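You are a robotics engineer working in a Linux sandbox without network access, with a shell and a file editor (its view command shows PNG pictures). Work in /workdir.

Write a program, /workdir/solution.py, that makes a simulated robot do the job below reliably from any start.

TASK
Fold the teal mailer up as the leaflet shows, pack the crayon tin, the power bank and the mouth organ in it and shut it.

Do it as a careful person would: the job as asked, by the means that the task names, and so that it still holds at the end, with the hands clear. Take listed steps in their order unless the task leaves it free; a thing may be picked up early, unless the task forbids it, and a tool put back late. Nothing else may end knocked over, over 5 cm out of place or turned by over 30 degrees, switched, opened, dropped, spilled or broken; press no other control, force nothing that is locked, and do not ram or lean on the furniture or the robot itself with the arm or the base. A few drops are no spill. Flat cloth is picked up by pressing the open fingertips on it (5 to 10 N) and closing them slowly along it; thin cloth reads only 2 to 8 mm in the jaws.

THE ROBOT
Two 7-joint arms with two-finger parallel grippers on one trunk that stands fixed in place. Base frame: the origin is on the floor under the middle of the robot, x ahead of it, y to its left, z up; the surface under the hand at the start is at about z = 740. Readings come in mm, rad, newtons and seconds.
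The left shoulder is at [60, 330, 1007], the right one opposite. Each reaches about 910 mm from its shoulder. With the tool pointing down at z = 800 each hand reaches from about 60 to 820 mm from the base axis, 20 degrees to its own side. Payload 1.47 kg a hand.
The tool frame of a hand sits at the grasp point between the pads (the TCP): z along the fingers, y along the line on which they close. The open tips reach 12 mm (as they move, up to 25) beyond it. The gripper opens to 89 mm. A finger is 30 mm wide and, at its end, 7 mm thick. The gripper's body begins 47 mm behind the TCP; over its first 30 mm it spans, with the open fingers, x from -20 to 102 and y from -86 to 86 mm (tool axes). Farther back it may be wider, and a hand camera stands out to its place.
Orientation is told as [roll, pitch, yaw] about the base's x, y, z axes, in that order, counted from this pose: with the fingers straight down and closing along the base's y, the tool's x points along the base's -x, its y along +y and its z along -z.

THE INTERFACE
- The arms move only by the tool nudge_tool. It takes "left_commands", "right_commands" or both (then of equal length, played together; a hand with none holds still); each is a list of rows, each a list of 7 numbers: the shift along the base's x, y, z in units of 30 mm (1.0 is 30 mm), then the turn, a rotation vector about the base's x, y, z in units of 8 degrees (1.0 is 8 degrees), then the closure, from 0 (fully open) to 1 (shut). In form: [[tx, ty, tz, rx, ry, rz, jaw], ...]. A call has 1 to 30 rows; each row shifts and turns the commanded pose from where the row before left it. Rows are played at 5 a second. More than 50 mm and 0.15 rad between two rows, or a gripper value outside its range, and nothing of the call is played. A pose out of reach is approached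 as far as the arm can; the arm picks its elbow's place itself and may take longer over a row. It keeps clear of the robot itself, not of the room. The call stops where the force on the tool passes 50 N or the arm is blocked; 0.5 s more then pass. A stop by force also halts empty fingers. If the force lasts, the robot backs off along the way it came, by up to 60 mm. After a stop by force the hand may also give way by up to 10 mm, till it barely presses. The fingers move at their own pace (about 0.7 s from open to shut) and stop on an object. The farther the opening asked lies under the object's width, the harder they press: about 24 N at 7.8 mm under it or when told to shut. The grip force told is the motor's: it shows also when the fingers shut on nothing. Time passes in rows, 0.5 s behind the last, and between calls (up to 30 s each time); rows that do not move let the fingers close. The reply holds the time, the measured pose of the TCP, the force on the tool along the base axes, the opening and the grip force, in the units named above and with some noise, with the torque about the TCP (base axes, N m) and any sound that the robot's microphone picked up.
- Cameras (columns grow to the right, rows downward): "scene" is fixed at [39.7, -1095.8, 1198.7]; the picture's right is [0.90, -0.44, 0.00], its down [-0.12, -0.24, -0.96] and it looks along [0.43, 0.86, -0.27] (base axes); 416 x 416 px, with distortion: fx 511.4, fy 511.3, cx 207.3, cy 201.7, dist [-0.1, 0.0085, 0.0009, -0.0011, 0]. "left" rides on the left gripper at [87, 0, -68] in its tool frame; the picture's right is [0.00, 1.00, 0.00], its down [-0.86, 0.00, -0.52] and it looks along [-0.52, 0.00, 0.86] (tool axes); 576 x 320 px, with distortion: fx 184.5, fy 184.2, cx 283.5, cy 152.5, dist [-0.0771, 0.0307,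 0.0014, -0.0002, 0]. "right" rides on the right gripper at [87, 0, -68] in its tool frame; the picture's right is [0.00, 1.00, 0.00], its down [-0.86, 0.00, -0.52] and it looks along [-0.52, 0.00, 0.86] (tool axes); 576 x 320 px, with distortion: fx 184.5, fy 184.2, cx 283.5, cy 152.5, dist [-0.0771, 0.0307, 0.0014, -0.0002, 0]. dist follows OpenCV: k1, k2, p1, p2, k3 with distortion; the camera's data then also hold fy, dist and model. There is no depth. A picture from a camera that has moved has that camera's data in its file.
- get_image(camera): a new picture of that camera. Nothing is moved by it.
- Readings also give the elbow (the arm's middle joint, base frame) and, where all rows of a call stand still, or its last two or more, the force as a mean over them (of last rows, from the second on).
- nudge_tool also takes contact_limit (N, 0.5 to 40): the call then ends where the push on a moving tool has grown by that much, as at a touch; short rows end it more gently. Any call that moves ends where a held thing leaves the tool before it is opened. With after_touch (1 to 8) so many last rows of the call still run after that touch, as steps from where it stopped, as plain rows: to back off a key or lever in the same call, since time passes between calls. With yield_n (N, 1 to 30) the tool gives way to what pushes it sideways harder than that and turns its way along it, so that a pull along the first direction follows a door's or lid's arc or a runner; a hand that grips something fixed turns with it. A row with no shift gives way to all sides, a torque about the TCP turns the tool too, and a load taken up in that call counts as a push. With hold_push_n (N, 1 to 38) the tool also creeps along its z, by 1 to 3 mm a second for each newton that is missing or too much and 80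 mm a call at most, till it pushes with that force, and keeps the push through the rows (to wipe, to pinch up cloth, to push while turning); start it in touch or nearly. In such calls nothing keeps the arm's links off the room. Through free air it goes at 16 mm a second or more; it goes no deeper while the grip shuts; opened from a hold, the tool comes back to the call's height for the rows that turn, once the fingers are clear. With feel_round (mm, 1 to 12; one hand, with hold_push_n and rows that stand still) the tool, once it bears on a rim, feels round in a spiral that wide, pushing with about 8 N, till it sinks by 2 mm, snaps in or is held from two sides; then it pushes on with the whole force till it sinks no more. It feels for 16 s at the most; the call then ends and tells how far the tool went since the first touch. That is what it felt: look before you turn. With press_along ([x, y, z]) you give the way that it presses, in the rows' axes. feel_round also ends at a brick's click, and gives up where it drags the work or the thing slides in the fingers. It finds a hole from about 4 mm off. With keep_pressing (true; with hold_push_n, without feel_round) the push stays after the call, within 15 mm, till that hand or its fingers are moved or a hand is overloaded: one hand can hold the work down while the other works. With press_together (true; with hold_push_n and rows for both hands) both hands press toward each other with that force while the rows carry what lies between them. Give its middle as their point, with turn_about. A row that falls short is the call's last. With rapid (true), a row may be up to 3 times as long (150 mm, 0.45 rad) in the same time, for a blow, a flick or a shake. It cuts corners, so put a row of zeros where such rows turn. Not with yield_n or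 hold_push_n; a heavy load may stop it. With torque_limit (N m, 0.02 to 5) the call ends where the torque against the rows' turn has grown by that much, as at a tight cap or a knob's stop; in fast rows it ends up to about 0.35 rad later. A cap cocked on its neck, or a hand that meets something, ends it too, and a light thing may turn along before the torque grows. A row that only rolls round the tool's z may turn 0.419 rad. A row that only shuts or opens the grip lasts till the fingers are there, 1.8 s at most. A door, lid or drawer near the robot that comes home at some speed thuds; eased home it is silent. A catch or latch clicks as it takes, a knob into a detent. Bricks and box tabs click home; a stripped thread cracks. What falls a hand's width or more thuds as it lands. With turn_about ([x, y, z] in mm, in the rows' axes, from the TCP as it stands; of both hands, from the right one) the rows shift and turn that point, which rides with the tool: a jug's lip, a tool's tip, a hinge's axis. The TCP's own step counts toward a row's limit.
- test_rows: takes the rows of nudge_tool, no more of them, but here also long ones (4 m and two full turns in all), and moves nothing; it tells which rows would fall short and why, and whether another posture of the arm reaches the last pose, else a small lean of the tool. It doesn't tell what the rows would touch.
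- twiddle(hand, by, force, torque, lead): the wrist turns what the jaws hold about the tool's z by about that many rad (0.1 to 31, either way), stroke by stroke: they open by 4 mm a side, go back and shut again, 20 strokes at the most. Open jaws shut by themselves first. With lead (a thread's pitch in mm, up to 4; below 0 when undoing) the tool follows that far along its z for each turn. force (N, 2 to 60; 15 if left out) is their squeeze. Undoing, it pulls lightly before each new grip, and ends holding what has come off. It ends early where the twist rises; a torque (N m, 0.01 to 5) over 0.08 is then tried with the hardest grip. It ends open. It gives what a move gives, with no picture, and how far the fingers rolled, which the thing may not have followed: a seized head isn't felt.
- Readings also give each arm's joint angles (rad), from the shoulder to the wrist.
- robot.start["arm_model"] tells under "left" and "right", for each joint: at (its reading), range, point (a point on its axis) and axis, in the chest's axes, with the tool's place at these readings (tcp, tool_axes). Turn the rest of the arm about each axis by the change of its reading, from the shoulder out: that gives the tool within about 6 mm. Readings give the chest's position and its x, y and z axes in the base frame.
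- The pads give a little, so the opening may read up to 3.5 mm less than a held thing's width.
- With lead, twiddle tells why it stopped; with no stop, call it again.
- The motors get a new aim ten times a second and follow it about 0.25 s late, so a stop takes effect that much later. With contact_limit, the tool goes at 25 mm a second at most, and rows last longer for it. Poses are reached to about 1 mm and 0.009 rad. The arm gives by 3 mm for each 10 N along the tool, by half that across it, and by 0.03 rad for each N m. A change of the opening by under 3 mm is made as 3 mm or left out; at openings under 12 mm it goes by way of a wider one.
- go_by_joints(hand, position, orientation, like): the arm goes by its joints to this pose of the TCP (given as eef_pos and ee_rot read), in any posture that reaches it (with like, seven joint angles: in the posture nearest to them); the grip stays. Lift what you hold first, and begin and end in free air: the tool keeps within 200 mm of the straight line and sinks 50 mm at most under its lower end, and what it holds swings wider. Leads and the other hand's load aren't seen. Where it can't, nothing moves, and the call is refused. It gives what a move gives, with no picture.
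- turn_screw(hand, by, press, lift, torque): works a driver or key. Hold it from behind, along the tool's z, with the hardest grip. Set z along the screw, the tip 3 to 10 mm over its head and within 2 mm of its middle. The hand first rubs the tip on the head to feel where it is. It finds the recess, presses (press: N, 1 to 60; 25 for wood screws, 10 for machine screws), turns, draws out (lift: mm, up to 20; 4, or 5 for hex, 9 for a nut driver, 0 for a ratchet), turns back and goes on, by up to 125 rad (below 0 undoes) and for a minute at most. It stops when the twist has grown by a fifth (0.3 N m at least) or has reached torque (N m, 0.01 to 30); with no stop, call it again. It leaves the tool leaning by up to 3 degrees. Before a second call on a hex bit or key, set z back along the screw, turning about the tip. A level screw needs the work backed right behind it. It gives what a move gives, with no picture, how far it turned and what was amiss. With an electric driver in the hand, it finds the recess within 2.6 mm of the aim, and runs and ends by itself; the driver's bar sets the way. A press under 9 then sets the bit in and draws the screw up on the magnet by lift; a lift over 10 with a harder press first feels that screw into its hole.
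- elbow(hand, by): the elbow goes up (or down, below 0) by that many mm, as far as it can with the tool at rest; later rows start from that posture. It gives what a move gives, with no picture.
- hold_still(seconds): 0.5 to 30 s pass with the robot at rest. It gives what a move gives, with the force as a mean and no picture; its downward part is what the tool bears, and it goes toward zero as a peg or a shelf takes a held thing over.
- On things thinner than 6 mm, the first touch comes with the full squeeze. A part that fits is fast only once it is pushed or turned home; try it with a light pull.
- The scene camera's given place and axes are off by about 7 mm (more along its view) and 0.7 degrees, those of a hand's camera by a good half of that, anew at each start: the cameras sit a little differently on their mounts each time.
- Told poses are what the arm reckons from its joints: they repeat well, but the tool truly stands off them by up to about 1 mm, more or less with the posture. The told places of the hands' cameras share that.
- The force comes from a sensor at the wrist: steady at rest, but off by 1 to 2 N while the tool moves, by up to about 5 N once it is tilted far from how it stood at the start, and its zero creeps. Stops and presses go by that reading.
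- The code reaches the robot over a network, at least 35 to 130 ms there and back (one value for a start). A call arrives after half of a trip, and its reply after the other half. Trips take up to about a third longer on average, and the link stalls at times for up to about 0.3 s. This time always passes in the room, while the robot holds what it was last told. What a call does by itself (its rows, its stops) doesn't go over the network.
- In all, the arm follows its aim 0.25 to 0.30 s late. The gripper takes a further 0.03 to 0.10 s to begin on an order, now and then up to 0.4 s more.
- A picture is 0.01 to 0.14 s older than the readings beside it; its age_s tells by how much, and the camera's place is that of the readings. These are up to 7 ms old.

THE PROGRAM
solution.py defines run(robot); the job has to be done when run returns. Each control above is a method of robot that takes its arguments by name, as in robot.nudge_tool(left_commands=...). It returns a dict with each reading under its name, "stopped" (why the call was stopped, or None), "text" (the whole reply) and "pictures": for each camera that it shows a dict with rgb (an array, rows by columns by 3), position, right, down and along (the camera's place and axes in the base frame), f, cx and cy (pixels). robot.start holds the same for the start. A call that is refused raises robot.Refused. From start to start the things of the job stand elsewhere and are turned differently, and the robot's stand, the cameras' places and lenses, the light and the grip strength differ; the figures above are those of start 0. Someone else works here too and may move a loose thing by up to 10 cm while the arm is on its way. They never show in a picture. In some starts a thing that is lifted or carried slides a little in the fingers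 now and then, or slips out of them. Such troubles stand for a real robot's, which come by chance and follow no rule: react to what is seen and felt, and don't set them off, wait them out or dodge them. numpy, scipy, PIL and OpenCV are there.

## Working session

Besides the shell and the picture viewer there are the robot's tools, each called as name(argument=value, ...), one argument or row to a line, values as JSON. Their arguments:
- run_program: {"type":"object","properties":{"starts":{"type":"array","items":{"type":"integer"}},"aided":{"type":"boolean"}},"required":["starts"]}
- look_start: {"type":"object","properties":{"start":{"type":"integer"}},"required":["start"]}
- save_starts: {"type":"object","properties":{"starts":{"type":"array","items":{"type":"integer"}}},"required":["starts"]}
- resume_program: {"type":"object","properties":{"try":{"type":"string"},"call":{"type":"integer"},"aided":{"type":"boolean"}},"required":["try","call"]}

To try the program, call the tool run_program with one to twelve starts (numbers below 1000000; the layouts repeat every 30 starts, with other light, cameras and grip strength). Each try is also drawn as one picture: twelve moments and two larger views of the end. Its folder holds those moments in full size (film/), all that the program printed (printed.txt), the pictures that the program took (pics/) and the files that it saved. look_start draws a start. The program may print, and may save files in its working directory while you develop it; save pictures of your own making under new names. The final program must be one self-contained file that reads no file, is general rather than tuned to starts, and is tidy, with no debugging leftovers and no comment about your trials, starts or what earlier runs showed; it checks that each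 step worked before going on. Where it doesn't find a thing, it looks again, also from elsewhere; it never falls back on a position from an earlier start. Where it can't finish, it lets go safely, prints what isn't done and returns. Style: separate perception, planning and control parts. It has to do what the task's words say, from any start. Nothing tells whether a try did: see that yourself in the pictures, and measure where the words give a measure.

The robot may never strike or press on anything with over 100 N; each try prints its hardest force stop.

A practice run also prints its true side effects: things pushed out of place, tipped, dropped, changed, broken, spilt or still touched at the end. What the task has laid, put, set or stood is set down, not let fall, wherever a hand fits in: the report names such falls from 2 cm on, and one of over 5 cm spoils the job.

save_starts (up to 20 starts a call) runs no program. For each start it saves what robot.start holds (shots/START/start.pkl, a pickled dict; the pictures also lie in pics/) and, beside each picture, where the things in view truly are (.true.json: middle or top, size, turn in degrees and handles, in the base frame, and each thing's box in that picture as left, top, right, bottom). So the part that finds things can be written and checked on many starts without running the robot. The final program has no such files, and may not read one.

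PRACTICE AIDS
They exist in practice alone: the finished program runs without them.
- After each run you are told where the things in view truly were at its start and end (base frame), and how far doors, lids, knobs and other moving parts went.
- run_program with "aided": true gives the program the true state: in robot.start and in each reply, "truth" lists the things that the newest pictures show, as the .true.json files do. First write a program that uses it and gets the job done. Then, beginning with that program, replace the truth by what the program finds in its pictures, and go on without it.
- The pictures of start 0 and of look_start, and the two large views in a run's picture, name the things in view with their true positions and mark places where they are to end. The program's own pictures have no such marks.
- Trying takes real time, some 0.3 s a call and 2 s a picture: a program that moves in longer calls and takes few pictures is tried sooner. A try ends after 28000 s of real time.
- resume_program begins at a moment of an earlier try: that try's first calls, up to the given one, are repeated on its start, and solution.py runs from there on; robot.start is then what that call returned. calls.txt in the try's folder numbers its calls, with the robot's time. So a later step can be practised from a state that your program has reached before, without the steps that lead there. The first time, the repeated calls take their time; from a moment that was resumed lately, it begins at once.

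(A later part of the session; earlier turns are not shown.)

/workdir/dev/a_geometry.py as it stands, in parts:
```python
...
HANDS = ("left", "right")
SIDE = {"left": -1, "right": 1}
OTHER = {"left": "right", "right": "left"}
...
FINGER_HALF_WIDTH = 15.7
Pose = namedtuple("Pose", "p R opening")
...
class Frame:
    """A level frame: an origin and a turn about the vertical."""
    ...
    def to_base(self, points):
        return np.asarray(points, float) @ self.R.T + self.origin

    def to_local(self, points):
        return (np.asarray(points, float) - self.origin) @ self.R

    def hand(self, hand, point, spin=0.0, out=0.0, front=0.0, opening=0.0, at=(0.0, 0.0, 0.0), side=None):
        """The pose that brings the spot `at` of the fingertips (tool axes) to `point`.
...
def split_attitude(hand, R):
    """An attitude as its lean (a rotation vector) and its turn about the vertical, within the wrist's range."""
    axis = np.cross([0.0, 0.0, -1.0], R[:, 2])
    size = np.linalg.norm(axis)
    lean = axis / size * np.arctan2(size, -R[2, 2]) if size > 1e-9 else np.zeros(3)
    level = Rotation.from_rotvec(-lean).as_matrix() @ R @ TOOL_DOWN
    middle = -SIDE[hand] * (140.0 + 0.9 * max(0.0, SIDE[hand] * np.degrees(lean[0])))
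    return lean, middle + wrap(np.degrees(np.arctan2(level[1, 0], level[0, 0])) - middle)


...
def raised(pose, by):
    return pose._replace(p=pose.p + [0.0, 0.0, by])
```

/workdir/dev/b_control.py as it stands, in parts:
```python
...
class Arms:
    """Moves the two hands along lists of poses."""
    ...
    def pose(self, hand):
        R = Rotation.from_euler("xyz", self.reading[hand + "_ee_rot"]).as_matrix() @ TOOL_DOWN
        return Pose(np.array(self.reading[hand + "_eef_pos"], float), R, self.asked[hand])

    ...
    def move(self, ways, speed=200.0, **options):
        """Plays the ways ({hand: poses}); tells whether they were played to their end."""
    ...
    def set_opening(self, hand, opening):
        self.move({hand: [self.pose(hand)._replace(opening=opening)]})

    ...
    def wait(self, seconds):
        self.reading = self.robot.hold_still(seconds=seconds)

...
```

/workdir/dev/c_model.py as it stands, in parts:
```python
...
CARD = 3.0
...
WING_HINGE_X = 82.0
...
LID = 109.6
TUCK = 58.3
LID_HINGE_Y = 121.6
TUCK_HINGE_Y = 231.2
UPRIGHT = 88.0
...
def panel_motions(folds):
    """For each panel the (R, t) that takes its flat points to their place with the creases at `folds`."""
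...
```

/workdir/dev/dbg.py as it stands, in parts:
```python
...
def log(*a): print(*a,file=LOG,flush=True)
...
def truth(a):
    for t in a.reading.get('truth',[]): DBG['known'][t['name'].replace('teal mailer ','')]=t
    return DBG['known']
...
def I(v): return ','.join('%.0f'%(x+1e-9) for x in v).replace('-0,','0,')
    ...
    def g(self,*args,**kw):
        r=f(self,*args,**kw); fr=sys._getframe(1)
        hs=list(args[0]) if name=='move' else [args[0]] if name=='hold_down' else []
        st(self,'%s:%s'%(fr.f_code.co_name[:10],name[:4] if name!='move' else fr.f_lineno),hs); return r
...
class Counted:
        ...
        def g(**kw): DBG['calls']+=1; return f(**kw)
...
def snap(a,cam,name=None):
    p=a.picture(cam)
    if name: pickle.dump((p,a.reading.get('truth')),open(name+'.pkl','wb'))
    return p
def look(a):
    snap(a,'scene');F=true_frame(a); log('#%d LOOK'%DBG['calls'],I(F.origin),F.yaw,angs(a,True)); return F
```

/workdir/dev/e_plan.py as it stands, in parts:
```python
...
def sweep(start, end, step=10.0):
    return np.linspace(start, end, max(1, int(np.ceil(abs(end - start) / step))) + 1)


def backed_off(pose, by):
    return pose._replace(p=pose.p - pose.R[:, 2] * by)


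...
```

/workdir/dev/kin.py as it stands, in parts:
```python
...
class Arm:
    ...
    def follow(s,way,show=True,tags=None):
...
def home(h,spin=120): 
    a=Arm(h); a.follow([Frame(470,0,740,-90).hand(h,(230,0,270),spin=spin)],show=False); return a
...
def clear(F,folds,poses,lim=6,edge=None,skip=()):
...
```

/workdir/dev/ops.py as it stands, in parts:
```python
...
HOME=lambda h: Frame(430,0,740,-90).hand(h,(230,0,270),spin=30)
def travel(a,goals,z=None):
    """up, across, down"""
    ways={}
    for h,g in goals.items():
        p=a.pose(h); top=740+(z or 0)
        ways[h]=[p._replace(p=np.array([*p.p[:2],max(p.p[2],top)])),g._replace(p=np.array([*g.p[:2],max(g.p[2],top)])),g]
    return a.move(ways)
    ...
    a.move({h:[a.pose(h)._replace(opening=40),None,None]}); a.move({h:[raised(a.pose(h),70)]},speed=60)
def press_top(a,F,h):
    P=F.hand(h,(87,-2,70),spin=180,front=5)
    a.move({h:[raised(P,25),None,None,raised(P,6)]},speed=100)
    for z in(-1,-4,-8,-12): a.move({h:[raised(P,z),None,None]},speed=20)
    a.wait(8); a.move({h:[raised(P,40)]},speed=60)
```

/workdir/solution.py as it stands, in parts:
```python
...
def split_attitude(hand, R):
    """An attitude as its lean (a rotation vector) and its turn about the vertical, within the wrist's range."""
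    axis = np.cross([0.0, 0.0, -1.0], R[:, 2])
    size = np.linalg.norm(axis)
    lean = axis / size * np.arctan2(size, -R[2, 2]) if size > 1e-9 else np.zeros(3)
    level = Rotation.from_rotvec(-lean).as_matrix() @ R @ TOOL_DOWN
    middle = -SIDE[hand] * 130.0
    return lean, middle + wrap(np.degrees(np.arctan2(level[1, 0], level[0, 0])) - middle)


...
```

```bash
cd /workdir
python3 - <<'E'
s=open('dev/a_geometry.py').read()
s=s.replace('''    middle = -SIDE[hand] * 130.0
''','''    middle = -SIDE[hand] * (140.0 + 0.9 * max(0.0, SIDE[hand] * np.degrees(lean[0])))
''')
open('dev/a_geometry.py','w').write(s)
E
cat >> dev/e_plan.py <<'E'


def carried(frame, folds, panel, flat_pose):
    """Where a hand that holds a panel in the flat blank comes to when the creases are at `folds`."""
    R, t = panel_motions(folds)[panel]
    return Pose(frame.to_base(R @ flat_pose.p + t), frame.R @ R @ flat_pose.R, flat_pose.opening)


def tuck_grip(frame, lid, tuck):
    """The right hand lies level and holds the tuck flap from the side."""
    flat = Frame(0, 0, 0, 0).hand("right", (56, TUCK_HINGE_Y + 34, CARD / 2), spin=0, out=90)
    return carried(frame, {"back": UPRIGHT, "lid": lid, "tuck": tuck}, "tuck", flat)


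def wing_pinch(frame, hand, lid, wing):
    """The hand holds the far corner of its wing aslant, so that it passes the folded tuck flap."""
    s = SIDE[hand]
    flat = Frame(s * (WING_HINGE_X + 38), LID_HINGE_Y + 72, 0, s * 50).hand(hand, (0, 0, CARD / 2), spin=180, out=90)
    return carried(frame, {"back": UPRIGHT, "lid": lid, hand + " wing": wing}, hand + " wing", flat)


def astride_tuck_crease(frame, lid, tuck, reach=28.0):
    """One fingertip of the right hand on the lid and one on the tuck flap."""
    motions = panel_motions({"back": UPRIGHT, "lid": lid, "tuck": tuck})
    rear, front = (motions[name][0] @ [0, TUCK_HINGE_Y + d, 0] + motions[name][1]
                   for name, d in (("lid", -reach), ("tuck", reach)))
    across = rear - front
    return frame.hand("right", (rear + front) / 2, spin=90, front=np.degrees(np.arctan2(across[2], across[1])),
                      opening=np.linalg.norm(across))
E
sed -i 's/^TUCK = 58.3/TUCK = 58.3\nLID_HINGE_Y = 121.6\nTUCK_HINGE_Y = 231.2\nUPRIGHT = 88.0/' dev/c_model.py
cat > /tmp/k5.py <<'E'
exec(open('/workdir/dev/kin.py').read())
f={'back':88,'front':88,**{s+' '+e:90 for s in HANDS for e in('front ear','back ear','outer','top','inner')}}
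for x in(500,560):
    F=Frame(x,0,740,-90); print('X',x)
    S_=[(-41,0),(-20,40),(0,80),(20,120)]; way=[tuck_grip(F,*s) for s in S_]
    a=home('right',180); a.follow([F.hand('right',(250,100,200),spin=250,out=40)]+way)
    if x==500:
        for s,p in zip(S_,way): print(s,split_attitude('right',p.R)[1].round(),clear(F,{**f,'lid':s[0],'tuck':s[1]},{'right':p}))
    S_=[(0,0),(0,45),(10,93),(30,93),(44,93)]
    for h in HANDS: home(h,120).follow([wing_pinch(F,h,*s) for s in S_])
    if x==500:
        for s in S_: print(s,clear(F,{**f,'lid':s[0],'tuck':70,'left wing':s[1],'right wing':s[1]},{h:wing_pinch(F,h,*s) for h in HANDS}))
    S_=[(30,70),(45,90),(55,112),(64,112),(73,100)]; way=[astride_tuck_crease(F,*s) for s in S_]
    home('right',90).follow(way)
    if x==500:
        for s,p in zip(S_,way): print(s,round(p.opening),clear(F,{**f,'lid':s[0],'tuck':s[1],'left wing':90,'right wing':90},{'right':p}))
E
python3 /tmp/k5.py
```

```text
X 500
r 0 [6, 19, -17, 101, 46, 76, 42] margin 64 minJ6 67 err 0 wrist [533, -397, 1171]
r 1 [-2, 48, 4, 88, 88, 88, 86] margin 70 minJ6 77 err 0 wrist [605, -327, 967]
r 2 [0, 34, 1, 107, 90, 89, 21] margin 71 minJ6 88 err 0 wrist [542, -327, 1000]
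r 3 [0, 28, 0, 120, 90, 90, -47] margin 61 minJ6 90 err 0 wrist [490, -327, 988]
r 4 [0, 31, 0, 124, 90, 90, -113] margin 57 minJ6 90 err 0 wrist [470, -327, 954]
(-41, 0) -313.0 r:finger/tuck -2; r:cam/right wing 4
(-20, 40) -252.0 r:finger/tuck -2
(0, 80) -192.0 r:finger/tuck -2
(20, 120) -132.0 r:finger/lid 3; r:finger/tuck -2; r:finger/right wing -5; r:housing/right wing -12
l 0 [17, 17, -10, 114, 53, 59, -114] margin 61 minJ6 58 err 0 wrist [500, 270, 1109]
l 1 [29, 0, -3, 139, 73, 13, -87] margin 42 minJ6 13 err 0 wrist [362, 181, 1090]
l 2 [123, 43, -74, 143, 65, -2, 1] margin 38 minJ6 -9 err 0 wrist [259, 69, 998]
l 3 [90, 38, -29, 145, 65, -51, 9] margin 36 minJ6 -51 err 0 wrist [212, 80, 884]
l 4 [74, 52, -12, 138, 65, -77, 15] margin 18 minJ6 -77 err 0 wrist [203, 88, 799]
r 0 [24, 17, -19, 114, 55, 61, -116] margin 59 minJ6 59 err 0 wrist [501, -269, 1110]
r 1 [37, 0, -11, 139, 73, 13, -87] margin 42 minJ6 13 err 0 wrist [362, -181, 1091]
r 2 [123, 43, -74, 143, 65, -2, 1] margin 38 minJ6 -9 err 0 wrist [259, -69, 998]
r 3 [91, 38, -30, 145, 65, -51, 9] margin 36 minJ6 -51 err 0 wrist [212, -79, 884]
r 4 [74, 52, -12, 138, 65, -77, 15] margin 18 minJ6 -77 err 0 wrist [203, -88, 799]
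(0, 0) l:finger/left wing -2; r:finger/right wing -2
(0, 45) l:finger/left wing -2; r:finger/right wing -2
(10, 93) l:finger/tuck 5; l:finger/left wing -2; r:finger/tuck 5; r:finger/right wing -2
(30, 93) l:finger/tuck 5; l:finger/left wing -2; r:finger/tuck 5; r:finger/right wing -2
(44, 93) l:finger/tuck 5; l:finger/left wing -2; r:finger/tuck 5; r:finger/right wing -2
r 0 [35, 42, -7, 66, 17, 97, -63] margin 66 minJ6 75 err 0 wrist [563, -34, 1162]
r 1 [43, 18, -6, 106, 4, 58, -55] margin 75 minJ6 58 err 0 wrist [430, -44, 1141]
r 2 [52, 10, -10, 126, -21, 32, -31] margin 55 minJ6 32 err 0 wrist [353, -65, 1095]
r 3 [57, 9, -15, 132, -43, 24, -9] margin 49 minJ6 24 err 0 wrist [334, -75, 1072]
r 4 [60, 10, -17, 133, -54, 22, 2] margin 48 minJ6 22 err 0 wrist [328, -76, 1058]
(30, 70) 48 r:finger/lid 1; r:finger/tuck 0
(45, 90) 42 r:finger/lid 1; r:finger/tuck 0
(55, 112) 34 r:finger/lid 1; r:finger/tuck -0
(64, 112) 34 r:finger/lid 1; r:finger/tuck -0
(73, 100) 38 r:finger/front 5; r:finger/lid 1; r:finger/tuck 0
X 560
r 0 [1, 30, -12, 84, 46, 79, 46] margin 65 minJ6 68 err 0 wrist [591, -400, 1168]
r 1 [-3, 60, 6, 68, 85, 87, 95] margin 58 minJ6 80 err 0 wrist [657, -327, 958]
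r 2 [-1, 44, 1, 92, 90, 89, 27] margin 60 minJ6 87 err 0 wrist [596, -327, 995]
r 3 [0, 36, 0, 107, 90, 90, -41] margin 74 minJ6 89 err 0 wrist [544, -327, 984]
r 4 [0, 38, 0, 111, 90, 90, -107] margin 68 minJ6 90 err 0 wrist [523, -327, 951]
l 0 [11, 27, -5, 99, 50, 62, -111] margin 64 minJ6 61 err 0 wrist [558, 274, 1106]
l 1 [23, 9, -1, 128, 67, 17, -83] margin 53 minJ6 17 err 0 wrist [420, 184, 1088]
l 2 [105, 39, -65, 135, 52, -6, 5] margin 44 minJ6 -8 err 0 wrist [319, 74, 998]
l 3 [80, 40, -29, 138, 57, -50, 7] margin 43 minJ6 -50 err 0 wrist [272, 78, 884]
l 4 [65, 53, -12, 131, 57, -76, 11] margin 19 minJ6 -76 err 0 wrist [263, 82, 798]
r 0 [16, 27, -12, 99, 52, 64, -112] margin 63 minJ6 62 err 0 wrist [559, -272, 1107]
r 1 [28, 10, -6, 128, 68, 17, -84] margin 53 minJ6 17 err 0 wrist [421, -183, 1088]
r 2 [105, 39, -65, 135, 53, -5, 4] margin 45 minJ6 -8 err 0 wrist [319, -73, 998]
r 3 [79, 40, -28, 138, 57, -50, 7] margin 43 minJ6 -50 err 0 wrist [272, -77, 884]
r 4 [65, 53, -12, 131, 57, -76, 11] margin 19 minJ6 -76 err 0 wrist [263, -82, 798]
r 0 [27, 66, -1, 23, 14, 115, -60] margin 26 minJ6 74 err 5 wrist [621, -41, 1159]
r 1 [51, 29, -22, 92, 13, 63, -64] margin 52 minJ6 63 err 0 wrist [484, -33, 1141]
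r 2 [59, 18, -22, 117, -9, 32, -44] margin 64 minJ6 32 err 0 wrist [400, -54, 1091]
r 3 [66, 18, -29, 124, -27, 20, -26] margin 57 minJ6 20 err 0 wrist [375, -68, 1062]
r 4 [70, 19, -33, 127, -36, 16, -16] margin 54 minJ6 16 err 0 wrist [368, -73, 1046]
```

```bash
cd /workdir
python3 - <<'E'
s=open('dev/e_plan.py').read()
a=s.index('def tuck_grip'); b=s.index('def astride')
s=s[:a]+'''def tuck_grip(frame, lid, tuck):
    """The right hand lies level and holds the tuck flap from the side."""
    flat = Frame(0, 0, 0, 0).hand("right", (62, TUCK_HINGE_Y + 40, CARD / 2), spin=0, out=90)
    return carried(frame, {"back": UPRIGHT, "lid": lid, "tuck": tuck}, "tuck", flat)


def wing_pinch(frame, hand, lid, wing, slant):
    """The hand holds the far end of its wing, `slant` from the line of the wing's crease."""
    s = SIDE[hand]
    spot = Frame(s * (WING_HINGE_X + 34), LID_HINGE_Y + 62, 0, s * (90 - slant))
    flat = spot.hand(hand, (0, 0, CARD / 2), spin=180, out=90)
    return carried(frame, {"back": UPRIGHT, "lid": lid, hand + " wing": wing}, hand + " wing", flat)


'''+s[b:]
s=s.replace("reach=28.0","reach=32.0")
open('dev/e_plan.py','w').write(s)
E
cat > /tmp/k5.py <<'E'
exec(open('/workdir/dev/kin.py').read())
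f={'back':88,'front':88,**{s+' '+e:90 for s in HANDS for e in('front ear','back ear','outer','top','inner')}}
for x in(470,510):
    F=Frame(x,0,740,-90); print('X',x)
    S_=[(-41,0,50),(-30,45,50),(-15,93,50),(-15,93,25),(-15,93,0),(15,93,0),(42,93,0)]
    home('right',120).follow([wing_pinch(F,'right',*s) for s in S_])
    if x==470:
        for s in S_: print(s,clear(F,{**f,'lid':s[0],'left wing':s[1],'right wing':s[1]},{h:wing_pinch(F,h,*s) for h in HANDS}))
    S_=[(32,0),(36,45),(42,88)]; way=[tuck_grip(F,*s) for s in S_]
    a=home('right',180); a.follow(way)
    if x==470:
        for s,p in zip(S_,way): print(s,split_attitude('right',p.R)[1].round(),clear(F,{**f,'lid':s[0],'tuck':s[1],'left wing':90,'right wing':90},{'right':p}))
    S_=[(35,50),(45,80),(55,110),(64,110),(71,100)]; way=[astride_tuck_crease(F,*s) for s in S_]
    home('right',90).follow(way)
    if x==470:
        for s,p in zip(S_,way): print(s,round(p.opening),clear(F,{**f,'lid':s[0],'tuck':s[1],'left wing':90,'right wing':90},{'right':p}))
E
python3 /tmp/k5.py
```

```text
X 470
r 0 [3, 47, -3, 79, 52, 95, -86] margin 65 minJ6 73 err 0 wrist [632, -327, 1028]
r 1 [19, 8, -3, 126, 50, 40, -58] margin 55 minJ6 40 err 0 wrist [438, -226, 1105]
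r 2 [37, 1, -4, 136, -53, 24, 81] margin 42 minJ6 14 err 0 wrist [353, -144, 1098]
r 3 [33, 9, -2, 119, -7, 46, 38] margin 46 minJ6 25 err 0 wrist [415, -118, 1137]
r 4 [26, 26, -1, 91, 8, 78, 26] margin 66 minJ6 51 err 0 wrist [527, -109, 1156]
r 5 [34, 3, -1, 132, -12, 35, 45] margin 49 minJ6 35 err 0 wrist [366, -131, 1111]
r 6 [36, 0, -1, 145, -89, 22, 120] margin 36 minJ6 19 err 0 wrist [315, -148, 1063]
(-41, 0, 50) l:finger/left wing -2; r:finger/right wing -2
(-30, 45, 50) l:finger/left wing -2; r:finger/right wing -2
(-15, 93, 50) l:finger/left wing -2; r:finger/right wing -2
(-15, 93, 25) l:finger/left wing -2; r:finger/right wing -2
(-15, 93, 0) l:housing/tuck -0; l:finger/left wing -2; r:housing/tuck -0; r:finger/right wing -2
(15, 93, 0) l:housing/tuck -0; l:finger/left wing -2; r:housing/tuck -0; r:finger/right wing -2
(42, 93, 0) l:housing/tuck -0; l:finger/left wing -2; r:housing/tuck -0; r:finger/right wing -2
r 0 [15, 17, -16, 136, 92, 94, -3] margin 44 minJ6 62 err 0 wrist [419, -333, 1004]
r 1 [9, 19, -10, 140, 91, 93, -58] margin 41 minJ6 93 err 0 wrist [401, -333, 976]
r 2 [4, 26, -5, 138, 90, 92, -112] margin 41 minJ6 92 err 0 wrist [406, -333, 939]
(32, 0) -240.0 r:finger/tuck -2
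(36, 45) -191.0 r:finger/tuck -2
(42, 88) -142.0 r:finger/tuck -2; r:finger/right wing -3
r 0 [36, 38, -7, 73, 19, 97, -63] margin 66 minJ6 75 err 0 wrist [547, -34, 1152]
r 1 [44, 17, -6, 107, 7, 61, -56] margin 74 minJ6 61 err 0 wrist [422, -43, 1143]
r 2 [53, 7, -9, 130, -22, 32, -28] margin 51 minJ6 32 err 0 wrist [331, -67, 1095]
r 3 [57, 6, -12, 135, -44, 25, -7] margin 46 minJ6 25 err 0 wrist [313, -75, 1073]
r 4 [58, 7, -13, 136, -52, 24, 1] margin 45 minJ6 24 err 0 wrist [308, -76, 1063]
(35, 50) 59 r:finger/lid 1; r:finger/tuck 0
(45, 80) 51 r:finger/lid 1; r:finger/tuck -0
(55, 110) 39 r:finger/lid 1; r:finger/tuck -0
(64, 110) 39 r:finger/lid 1; r:finger/tuck 0
(71, 100) 43 r:finger/front 5; r:finger/lid 1; r:finger/tuck 0
X 510
r 0 [0, 56, -1, 64, 51, 99, -80] margin 62 minJ6 73 err 0 wrist [668, -332, 1023]
r 1 [17, 15, -3, 118, 49, 43, -57] margin 63 minJ6 43 err 0 wrist [478, -227, 1105]
r 2 [58, 8, -28, 131, -45, 20, 73] margin 49 minJ6 15 err 0 wrist [384, -141, 1092]
r 3 [44, 15, -16, 111, -1, 47, 32] margin 52 minJ6 23 err 0 wrist [451, -111, 1136]
r 4 [29, 34, -8, 79, 11, 83, 22] margin 74 minJ6 53 err 0 wrist [565, -105, 1156]
r 5 [39, 9, -8, 125, -9, 36, 40] margin 56 minJ6 36 err 0 wrist [402, -126, 1110]
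r 6 [51, 6, -19, 139, -89, 18, 118] margin 42 minJ6 16 err 0 wrist [353, -149, 1060]
r 0 [12, 22, -13, 128, 92, 94, 0] margin 50 minJ6 63 err 0 wrist [456, -333, 1002]
r 1 [6, 24, -7, 132, 91, 93, -55] margin 49 minJ6 93 err 0 wrist [437, -333, 974]
r 2 [2, 30, -3, 130, 90, 91, -108] margin 49 minJ6 91 err 0 wrist [441, -333, 938]
r 0 [32, 48, -6, 56, 19, 104, -63] margin 59 minJ6 75 err 0 wrist [587, -35, 1151]
r 1 [40, 23, -5, 99, 7, 64, -58] margin 69 minJ6 64 err 0 wrist [460, -40, 1143]
r 2 [50, 12, -10, 124, -19, 32, -34] margin 57 minJ6 32 err 0 wrist [365, -63, 1093]
r 3 [56, 11, -15, 130, -40, 24, -13] margin 51 minJ6 24 err 0 wrist [345, -74, 1069]
r 4 [58, 12, -17, 131, -47, 22, -6] margin 50 minJ6 22 err 0 wrist [340, -76, 1058]
```

```bash
cd /workdir; sed -i 's/WING_HINGE_X + 34), LID_HINGE_Y + 62/WING_HINGE_X + 36), LID_HINGE_Y + 62/' dev/e_plan.py
python3 - <<'E'
s=open('dev/ops.py').read()
a=s.index('def press_top')
s=s[:a]+'''def press_top(a,F,h):
    P=F.hand(h,(87,-2,70),spin=180,front=5)
    a.move({h:[raised(P,25),None,None,raised(P,6)]},speed=100)
    for z in(-1,-4,-7): a.move({h:[raised(P,z),None]},speed=20)
    a.move({h:[raised(P,40)]},speed=60)
def push_back(a,F,G):
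    Y=-58-FINGER_HALF_WIDTH
    P=lambda F,h,dy,z:F.hand(h,(70,Y+dy,z),spin=180,out=15)
    travel(a,{h:P(F,h,-14,100) for h in HANDS},110)
    a.move({h:[P(F,h,-14,7)] for h in HANDS},speed=120)
    a.move({h:[P(G,h,0,7),None] for h in HANDS},speed=50)
    a.move({h:[P(G,h,-14,7),P(G,h,-14,110)] for h in HANDS})
def pack(a,F,name,level,spin):
    t=truth(a)[name]; c=t['centre']; L,W,H=t['size']; h='left' if c[1]>0 else 'right'; s=SIDE[h]
    sp=(s*(-90-(t['yaw']+90))+20)%180-20
    G=Frame(c[0],c[1],740,-90); g=G.hand(h,(0,0,3),spin=sp,opening=W)
    travel(a,{h:raised(g,60)._replace(opening=W+28),OTHER[h]:HOME(OTHER[h])},200)
    a.move({h:[g._replace(opening=W+28),None]},speed=100); a.set_opening(h,W-8)
    a.move({h:[raised(g,150)._replace(opening=W-8),None,None,None]},speed=150); log(name,a.reading[h+'_mean force'],a.reading[h+'_finger_force'])
    P=F.hand(h,(0,6,3+level+3),spin=spin,opening=W)._replace(opening=W-8)
    a.move({h:[raised(P,150-level),raised(P,10),None]},speed=150)
    a.move({h:[raised(P,-1),None]},speed=20)
    a.set_opening(h,W+10); a.move({h:[raised(P,120)._replace(opening=W+10)]},speed=150)
    t=truth(a)[name]; log(I(F.to_local(t['centre'])),t['yaw'],t['tilt'])
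def wings(a,F,lid):
    W=lambda h,*k:wing_pinch(F,h,*k)
    travel(a,{h:backed_off(W(h,lid,0,50),75)._replace(opening=45) for h in HANDS},230)
    a.move({h:[W(h,lid,0,50)._replace(opening=45),None] for h in HANDS},speed=100)
    a.move({h:[W(h,lid,0,50)] for h in HANDS})
    a.move({h:[W(h,lid+(-15-lid)*w/93,w,50) for w in sweep(0,93,7)[1:]]+[None] for h in HANDS},speed=60)
    for h in HANDS:
        a.set_opening(h,16); a.move({h:[W(h,-15,93,k)._replace(opening=16) for k in sweep(50,6,7)]+[None]}); a.set_opening(h,0)
    for l0,l1 in((-15,15),(15,30),(30,44)):
        a.move({h:[W(h,l,93,6) for l in sweep(l0,l1,5)[1:]]+[None] for h in HANDS},speed=50)
    a.wait(4)
    a.move({h:[W(h,44,93,6)._replace(opening=16),None,None] for h in HANDS})
    a.move({h:[backed_off(a.pose(h),60)] for h in HANDS},speed=100)
    a.move({h:[HOME(h)] for h in HANDS})
'''
open('dev/ops.py','w').write(s)
E
cat > dev/x4.py <<'E'
def run(robot):
    a=Arms(Counted(robot,149)); F=look(a)
    a.move({'right':[F.hand('right',(200,-60,150),spin=150)]})
    press_top(a,F,'left'); F=look(a)
    push_back(a,F,Frame(480,0,740,-90)); 
    a.move({h:[HOME(h)] for h in HANDS}); F=look(a)
    pack(a,F,'crayon tin',0,0); look(a); pack(a,F,'power bank',16,0); look(a); pack(a,F,'mouth organ',32,90)
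    a.move({h:[HOME(h)] for h in HANDS}); F=look(a)
    wings(a,F,-41); look(a)
E
./mk dev/ops.py dev/x4.py
```

```text
(no output)
```

resume_program(
  try="027_start14",
  call=149,
  aided=true,
)

```text
start 14: the program ran to its end; ended at 486 s after 60 calls; force stops 1, the hardest at 59 N; side effects: none; picture: runs/028_start14/film.png
truly, at the start (base frame, mm): teal mailer middle [439.0, 1.0, 741.0], turned -110.0 degrees; crayon tin middle [649.0, -248.0, 748.0], turned -6.0 degrees; teal mailer inside top [443.0, 0.0, 743.0], turned -110.0 degrees; power bank middle [496.0, -311.0, 748.0], turned 132.0 degrees; mouth organ middle [455.0, 364.0, 749.0], turned 91.0 degrees; teal mailer left outer wall middle [483.0, 119.0, 741.0], turned to -0.0 degrees (shut 90.0, open 0.0); teal mailer left front ear middle [397.0, 139.0, 741.0], turned to -0.0 degrees (shut 90.0, open 0.0); teal mailer left wall top middle [495.0, 153.0, 741.0], turned to 0.0 degrees (shut 90.0, open 0.0); teal mailer left inner wall middle [507.0, 186.0, 741.0], turned to 0.0 degrees (shut 90.0, open 0.0); teal mailer left back ear middle [561.0, 79.0, 741.0], turned to 0.0 degrees (shut 90.0, open 0.0); teal mailer front wall middle [356.0, 32.0, 741.0], turned to 0.0 degrees (shut 90.0, open 0.0); teal mailer back wall middle [523.0, -30.0, 741.0], turned to -0.0 degrees (shut 90.0, open 0.0); teal mailer left lid wing middle [641.0, 39.0, 741.0], turned to 0.0 degrees (shut 90.0, open 0.0); teal mailer right wall top middle [383.0, -151.0, 741.0], turned to 0.0 degrees (shut 90.0, open 0.0); teal mailer right inner wall middle [371.0, -184.0, 741.0], turned to 0.0 degrees (shut 90.0, open 0.0); teal mailer right back ear middle [481.0, -137.0, 741.0],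 turned to 0.0 degrees (shut 90.0, open 0.0)
truly, at the end (base frame, mm): teal mailer middle [474.0, 2.0, 741.0], turned -90.0 degrees; crayon tin middle [477.0, 3.0, 751.0], turned 1.0 degrees; teal mailer inside top [478.0, 2.0, 743.0], turned -90.0 degrees; power bank middle [477.0, 4.0, 767.0], turned -179.0 degrees; mouth organ middle [476.0, 2.0, 784.0], turned 90.0 degrees; teal mailer left lid wing middle [502.0, 98.0, 859.0], turned to 54.2 degrees (shut 90.0, open 0.0); teal mailer right lid wing middle [503.0, -94.0, 859.0], turned to 53.6 degrees (shut 90.0, open 0.0); teal mailer tuck flap middle [511.0, 2.0, 944.0], turned to -0.0 degrees (shut 90.0, open 0.0); teal mailer left wall top middle [473.0, 92.0, 806.0], turned to 92.9 degrees (shut 90.0, open 0.0); teal mailer right wall top middle [474.0, -88.0, 806.0], turned to 92.9 degrees (shut 90.0, open 0.0); teal mailer left outer wall middle [473.0, 96.0, 774.0], turned to 89.6 degrees (shut 90.0, open 0.0); teal mailer left front ear middle [442.0, 92.0, 773.0], turned to 89.5 degrees (shut 90.0, open 0.0); teal mailer right front ear middle [443.0, -88.0, 773.0], turned to 89.5 degrees (shut 90.0, open 0.0); teal mailer right outer wall middle [474.0, -91.0, 774.0], turned to 89.6 degrees (shut 90.0, open 0.0); teal mailer left inner wall middle [473.0, 89.0, 774.0], turned to 86.5 degrees (shut 90.0, open 0.0); teal mailer lid middle [522.0, 2.0, 861.0], turned to 6.1 degrees (shut 90.0, open 0.0)
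truly, parts that move: teal mailer left outer wall turns from 90 (shut) to 0 (open) degrees: -0 at the start, -0 to 90.4 on the way, 89.6 at the end; teal mailer left front ear turns from 90 (shut) to 0 (open) degrees: -0 at the start, -44.9 to 149.5 on the way, 89.5 at the end; teal mailer left wall top turns from 90 (shut) to 0 (open) degrees: 0 at the start, 0 to 99 on the way, 92.9 at the end; teal mailer left inner wall turns from 90 (shut) to 0 (open) degrees: 0 at the start, 0 to 107.6 on the way, 86.5 at the end; teal mailer left back ear turns from 90 (shut) to 0 (open) degrees: 0 at the start, -74.4 to 159.4 on the way, 89.5 at the end; teal mailer front wall turns from 90 (shut) to 0 (open) degrees: 0 at the start, -7.2 to 151 on the way, 90.2 at the end; teal mailer back wall turns from 90 (shut) to 0 (open) degrees: -0 at the start, -1.4 to 159.9 on the way, 89.8 at the end; teal mailer left lid wing turns from 90 (shut) to 0 (open) degrees: 0 at the start, -0.1 to 93.8 on the way, 54.2 at the end
```

```bash
cd /workdir; ./lg | grep -v 'travel' | cut -c1-200
```

```text
#150 LOOK 305,-3,740 -90.0 fW=88 LbE=90 LfE=90 LiW=101 LoW=90 LWt=78 RbE=90 RfE=90 RiW=86 RoW=90 RWt=93
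#151 371s run:580 r(200,-60,150) M(0,0,1)y0 t0 bW=88
#152 374s press_top:542 l(-87,-2,76) Lid=-41
#153 375s press_top:543 l(-87,-2,70) F(0,0,2) LiW=99 LWt=81 SOUND heard: click, click
#154 376s press_top:543 l(-86,-2,70) F(-1,-1,10) M(1,0,1)y0 t0 
#155 377s press_top:543 l(-85,-2,68) F(-1,-5,19) LiW=86 LWt=94
#156 378s press_top:544 l(-90,-3,100) M(-2,-1,1)y1 t0 
#157 LOOK 304,-1,740 -89.0 bW=89 fW=89 LbE=90 LfE=90 LiW=86 LoW=90 LWt=93 Lid=-41 RbE=90 RfE=90 RiW=86 RoW=90 RWt=93
#159 382s push_back:549 l(-70,-87,8) J88,-10,-27,172,34,5,28 r(69,-87,8) 
#160 387s push_back:550 l(-69,102,7) r(71,101,7) M(0,175,1)y0 t0 
#161 388s push_back:551 l(-70,90,111) r(71,87,110) 
#162 393s run:583 l(-229,131,269) r(231,122,271) 
#163 LOOK 479,2,740 -89.0 bW=89 fW=90 LbE=90 LfE=90 LiW=86 LoW=90 LWt=93 Lid=-41 RbE=90 RfE=90 RiW=86 RoW=90 RWt=93
#165 397s pack:557 r(253,165,9) o78 
#166 399s set_openin:169 r(253,166,4) F(0,0,2) o50 
#167 401s pack:558 r(253,165,153) o50 
crayon tin [-0.06, 0.15, -0.16] 27.6
#168 405s pack:560 r(0,6,16) o50 
#169 406s pack:561 r(-1,7,7) F(1,-1,5) o50 
#170 407s set_openin:169 r(0,7,6) o60 
#171 409s pack:562 r(0,5,128) o60 
-1,7,11 1.0 0
#172 LOOK 479,2,740 -89.0 bW=90 fW=90 LbE=90 LfE=90 LiW=86 LoW=90 LWt=93 Lid=-44 RbE=90 RfE=90 RiW=86 RoW=90 RWt=93
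#174 414s pack:557 r(313,12,9) o73 
#175 416s set_openin:169 r(313,12,3) o45 
#176 418s pack:558 r(313,11,152) o45 
power bank [-0.21, 0.02, -0.74] 27.5
#177 422s pack:560 r(1,6,33) o45 
#178 423s pack:561 r(-1,6,22) F(0,0,3) o45 
#179 424s set_openin:169 r(-1,6,24) o55 
#180 426s pack:562 r(1,6,142) o55 
-1,7,27 -179.0 0
#181 LOOK 479,2,740 -89.0 bW=90 fW=90 LbE=90 LfE=90 LiW=86 LoW=90 LWt=93 Lid=-44 RbE=90 RfE=90 RiW=86 RoW=90 RWt=93
#183 431s pack:557 l(-363,-18,6) o55 
#184 432s set_openin:169 l(-362,-18,2) o27 
#185 435s pack:558 l(-363,-17,153) o27 
mouth organ [-0.15, 0.04, -0.33] 27.3
#186 439s pack:560 l(1,6,47) o27 
#187 440s pack:561 l(0,6,37) o27 
#188 441s set_openin:169 l(-1,6,38) o37 
#189 443s pack:562 l(0,7,158) o37 
0,6,44 91.0 0
#190 445s run:585 l(-228,-46,270) r(232,-53,270) 
#191 LOOK 479,2,740 -89.0 bW=90 fW=90 LbE=90 LfE=90 LiW=86 LoW=90 LWt=93 Lid=-44 RbE=90 RfE=90 RiW=86 RoW=90 RWt=93
#193 451s wings:567 l(-119,101,112) o45 r(119,101,112) o45 
#194 452s wings:568 l(-117,101,112) o3 r(118,101,113) F(1,-2,1) o3 
#195 458s wings:569 l(-80,44,138) F(2,-1,5) o3 r(80,43,139) F(2,2,7) o3 M(-1,1,1)y-1 t0 LWg=93 Lid=-18 RWg=92
#196 459s set_openin:169 l(-82,43,135) o16 LWg=85
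#197 462s wings:571 l(-79,43,135) o16 LWg=87
#198 463s set_openin:169 l(-80,43,136) o3 M(-1,1,2)y-1 t0 LWg=94
#199 465s set_openin:169 r(81,42,138) o16 RWg=85
#200 467s wings:571 r(80,44,133) o16 M(0,2,2)y0 t0 RWg=86
#201 468s set_openin:169 r(80,43,133) o3 RWg=93
#202 470s wings:573 l(-80,10,119) F(-3,0,1) o3 r(80,10,118) F(3,1,0) o3 M(0,3,2)y-1 t1 Lid=11
#203 472s wings:573 l(-80,-3,104) F(-1,1,3) o3 r(80,-1,105) F(3,1,0) o3 M(1,2,2)y0 t0 Lid=26
#204 473s wings:573 l(-81,-10,89) o3 J126,46,-89,153,-42,-14,100 r(80,-9,89) F(2,3,1) o3 M(-1,2,1)y-1 t0 Lid=40
#205 478s wings:wait M(-1,2,2)y-1 t0 
#206 479s wings:575 l(-80,-8,88) o16 J126,47,-89,153,-41,-14,101 r(80,-10,88) F(2,1,1) o16 M(-1,2,1)y-1 t0 LWg=86 RWg=84
#207 480s wings:576 l(-80,-54,128) o16 J151,38,-107,159,-42,0,97 r(80,-54,128) o16 M(0,-5,1)y-1 t0 LWg=54 RWg=54
#208 485s wings:577 l(-229,-45,270) r(230,-54,270) Lid=6
#209 LOOK 474,2,740 -90.0 bW=90 fW=90 LbE=90 LfE=90 LiW=86 LWg=54 LoW=90 LWt=93 Lid=6 RbE=90 RfE=90 RiW=86 RWg=54 RoW=90 RWt=93
```

```bash
cd /workdir
python3 - <<'E'
s=open('dev/e_plan.py').read()
s=s.replace('''def astride_tuck_crease(frame, lid, tuck, reach=32.0):
    """One fingertip of the right hand''','''def astride_tuck_crease(frame, lid, tuck, reach=32.0):
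    """One fingertip of the left hand''').replace("[0, TUCK_HINGE_Y + d, 0]","[20, TUCK_HINGE_Y + d, 0]").replace('''frame.hand("right", (rear + front) / 2, spin=90,''','''frame.hand("left", (rear + front) / 2, spin=270,''')
open('dev/e_plan.py','w').write(s)
s=open('dev/c_model.py').read().replace('UPRIGHT = 88.0','UPRIGHT = 90.0'); open('dev/c_model.py','w').write(s)
s=open('dev/ops.py').read()
a=s.index("    for l0,l1 in((-15,15)")
s=s[:a]+'''    a.move({h:[W(h,l,93,6) for l in sweep(-15,47,5)[1:]]+[None] for h in HANDS},speed=50)
def tuck(a,F):
    W=lambda h,*k:wing_pinch(F,h,*k)
    a.move({'left':[None],'right':[W('right',47,93,6)._replace(opening=16)]})
    g=tuck_grip(F,46,0); b=backed_off(W('right',47,93,6),45)._replace(opening=16)
    a.move({'left':[None],'right':[b]},speed=100)
    a.move({'left':[None],'right':[b._replace(p=b.p+F.R@[70,0,10]),backed_off(g,70)._replace(opening=45)]})
    a.move({'left':[None],'right':[g._replace(opening=45),None]},speed=100)
    a.move({'left':[None],'right':[g]})
    snap(a,'scene')
    a.move({'right':[None],'left':[W('left',47,93,6)._replace(opening=16)]})
    b=backed_off(W('left',47,93,6),45)._replace(opening=16)
    a.move({'right':[None],'left':[b,b._replace(p=b.p+F.R@[-80,0,20])]},speed=100)
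    a.move({'right':[tuck_grip(F,46+10*t/88,t) for t in sweep(0,88,7)[1:]]+[None]},speed=60)
    snap(a,'scene')
def close(a,F):
    V=lambda l,t:astride_tuck_crease(F,l,t)
    v=V(56,88)
    a.move({'right':[None],'left':[F.hand('left',(150,-20,230),spin=200,opening=60),backed_off(v,50)._replace(opening=60)]})
    a.move({'right':[None],'left':[v,None]},speed=60)
    a.move({'left':[None],'right':[a.pose('right')._replace(opening=14)]})
    a.move({'left':[None],'right':[backed_off(a.pose('right'),70)]},speed=100)
    for k in((57,100),(58,112),(64,112),(71,104)):
        a.move({'left':[V(*k),None,None]},speed=30); snap(a,'right')
    v=V(71,104)
    a.move({'left':[v._replace(opening=60)]}); a.move({'left':[backed_off(a.pose('left'),40)]}); look(a)
    P=lambda z:F.hand('left',(10,-25,z),spin=270)
    a.move({'left':[P(160),None,None,P(125)]})
    for z in(95,80,70,66,63): a.move({'left':[P(z),None]},speed=30)
    a.wait(10); a.move({'left':[P(140)]},speed=50); look(a); a.wait(10); look(a)
'''
open('dev/ops.py','w').write(s)
E
cat > dev/x4.py <<'E'
def run(robot):
    a=Arms(Counted(robot,191)); F=look(a)
    wings(a,F,-43); tuck(a,F); close(a,F)
E
cat > /tmp/k5.py <<'E'
exec(open('/workdir/dev/kin.py').read())
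f={'back':90,'front':90,**{s+' '+e:90 for s in HANDS for e in('front ear','back ear','outer','top','inner')},'left wing':90,'right wing':90}
F=Frame(480,0,740,-90)
S_=[(56,88),(58,112),(71,104)]; way=[astride_tuck_crease(F,*s) for s in S_]
home('left',200).follow(way+[F.hand('left',(10,-25,70),spin=270)])
print(clear(F,{**f,'lid':56,'tuck':88},{'left':way[0],'right':tuck_grip(F,56,88)}))
print(clear(F,{**f,'lid':46},{'left':wing_pinch(F,'left',47,93,6),'right':tuck_grip(F,46,0)}))
E
python3 /tmp/k5.py; ./mk dev/ops.py dev/x4.py
```

```text
l 0 [26, 8, 15, 127, -14, 38, 141] margin 34 minJ6 38 err 0 wrist [355, 79, 1105]
l 1 [30, 5, 12, 135, -39, 27, 165] margin 10 minJ6 27 err 0 wrist [326, 94, 1081]
l 2 [34, 6, 9, 138, -68, 25, 193] margin -18 minJ6 25 err 0 wrist [313, 94, 1058]
l 3 [24, 18, 15, 118, -7, 45, 134] margin -8 minJ6 24 err 0 wrist [400, 63, 1081]
l:finger/lid 1; l:finger/tuck -0; r:finger/tuck -2; r:finger/right front ear 5; r:finger/right wing -3; r:finger/right outer 1; r:finger/right top 0; r:finger/right inner 2
l:finger/left wing -4; l:finger/left top 2; l:finger/left inner 2; r:finger/tuck -2
```

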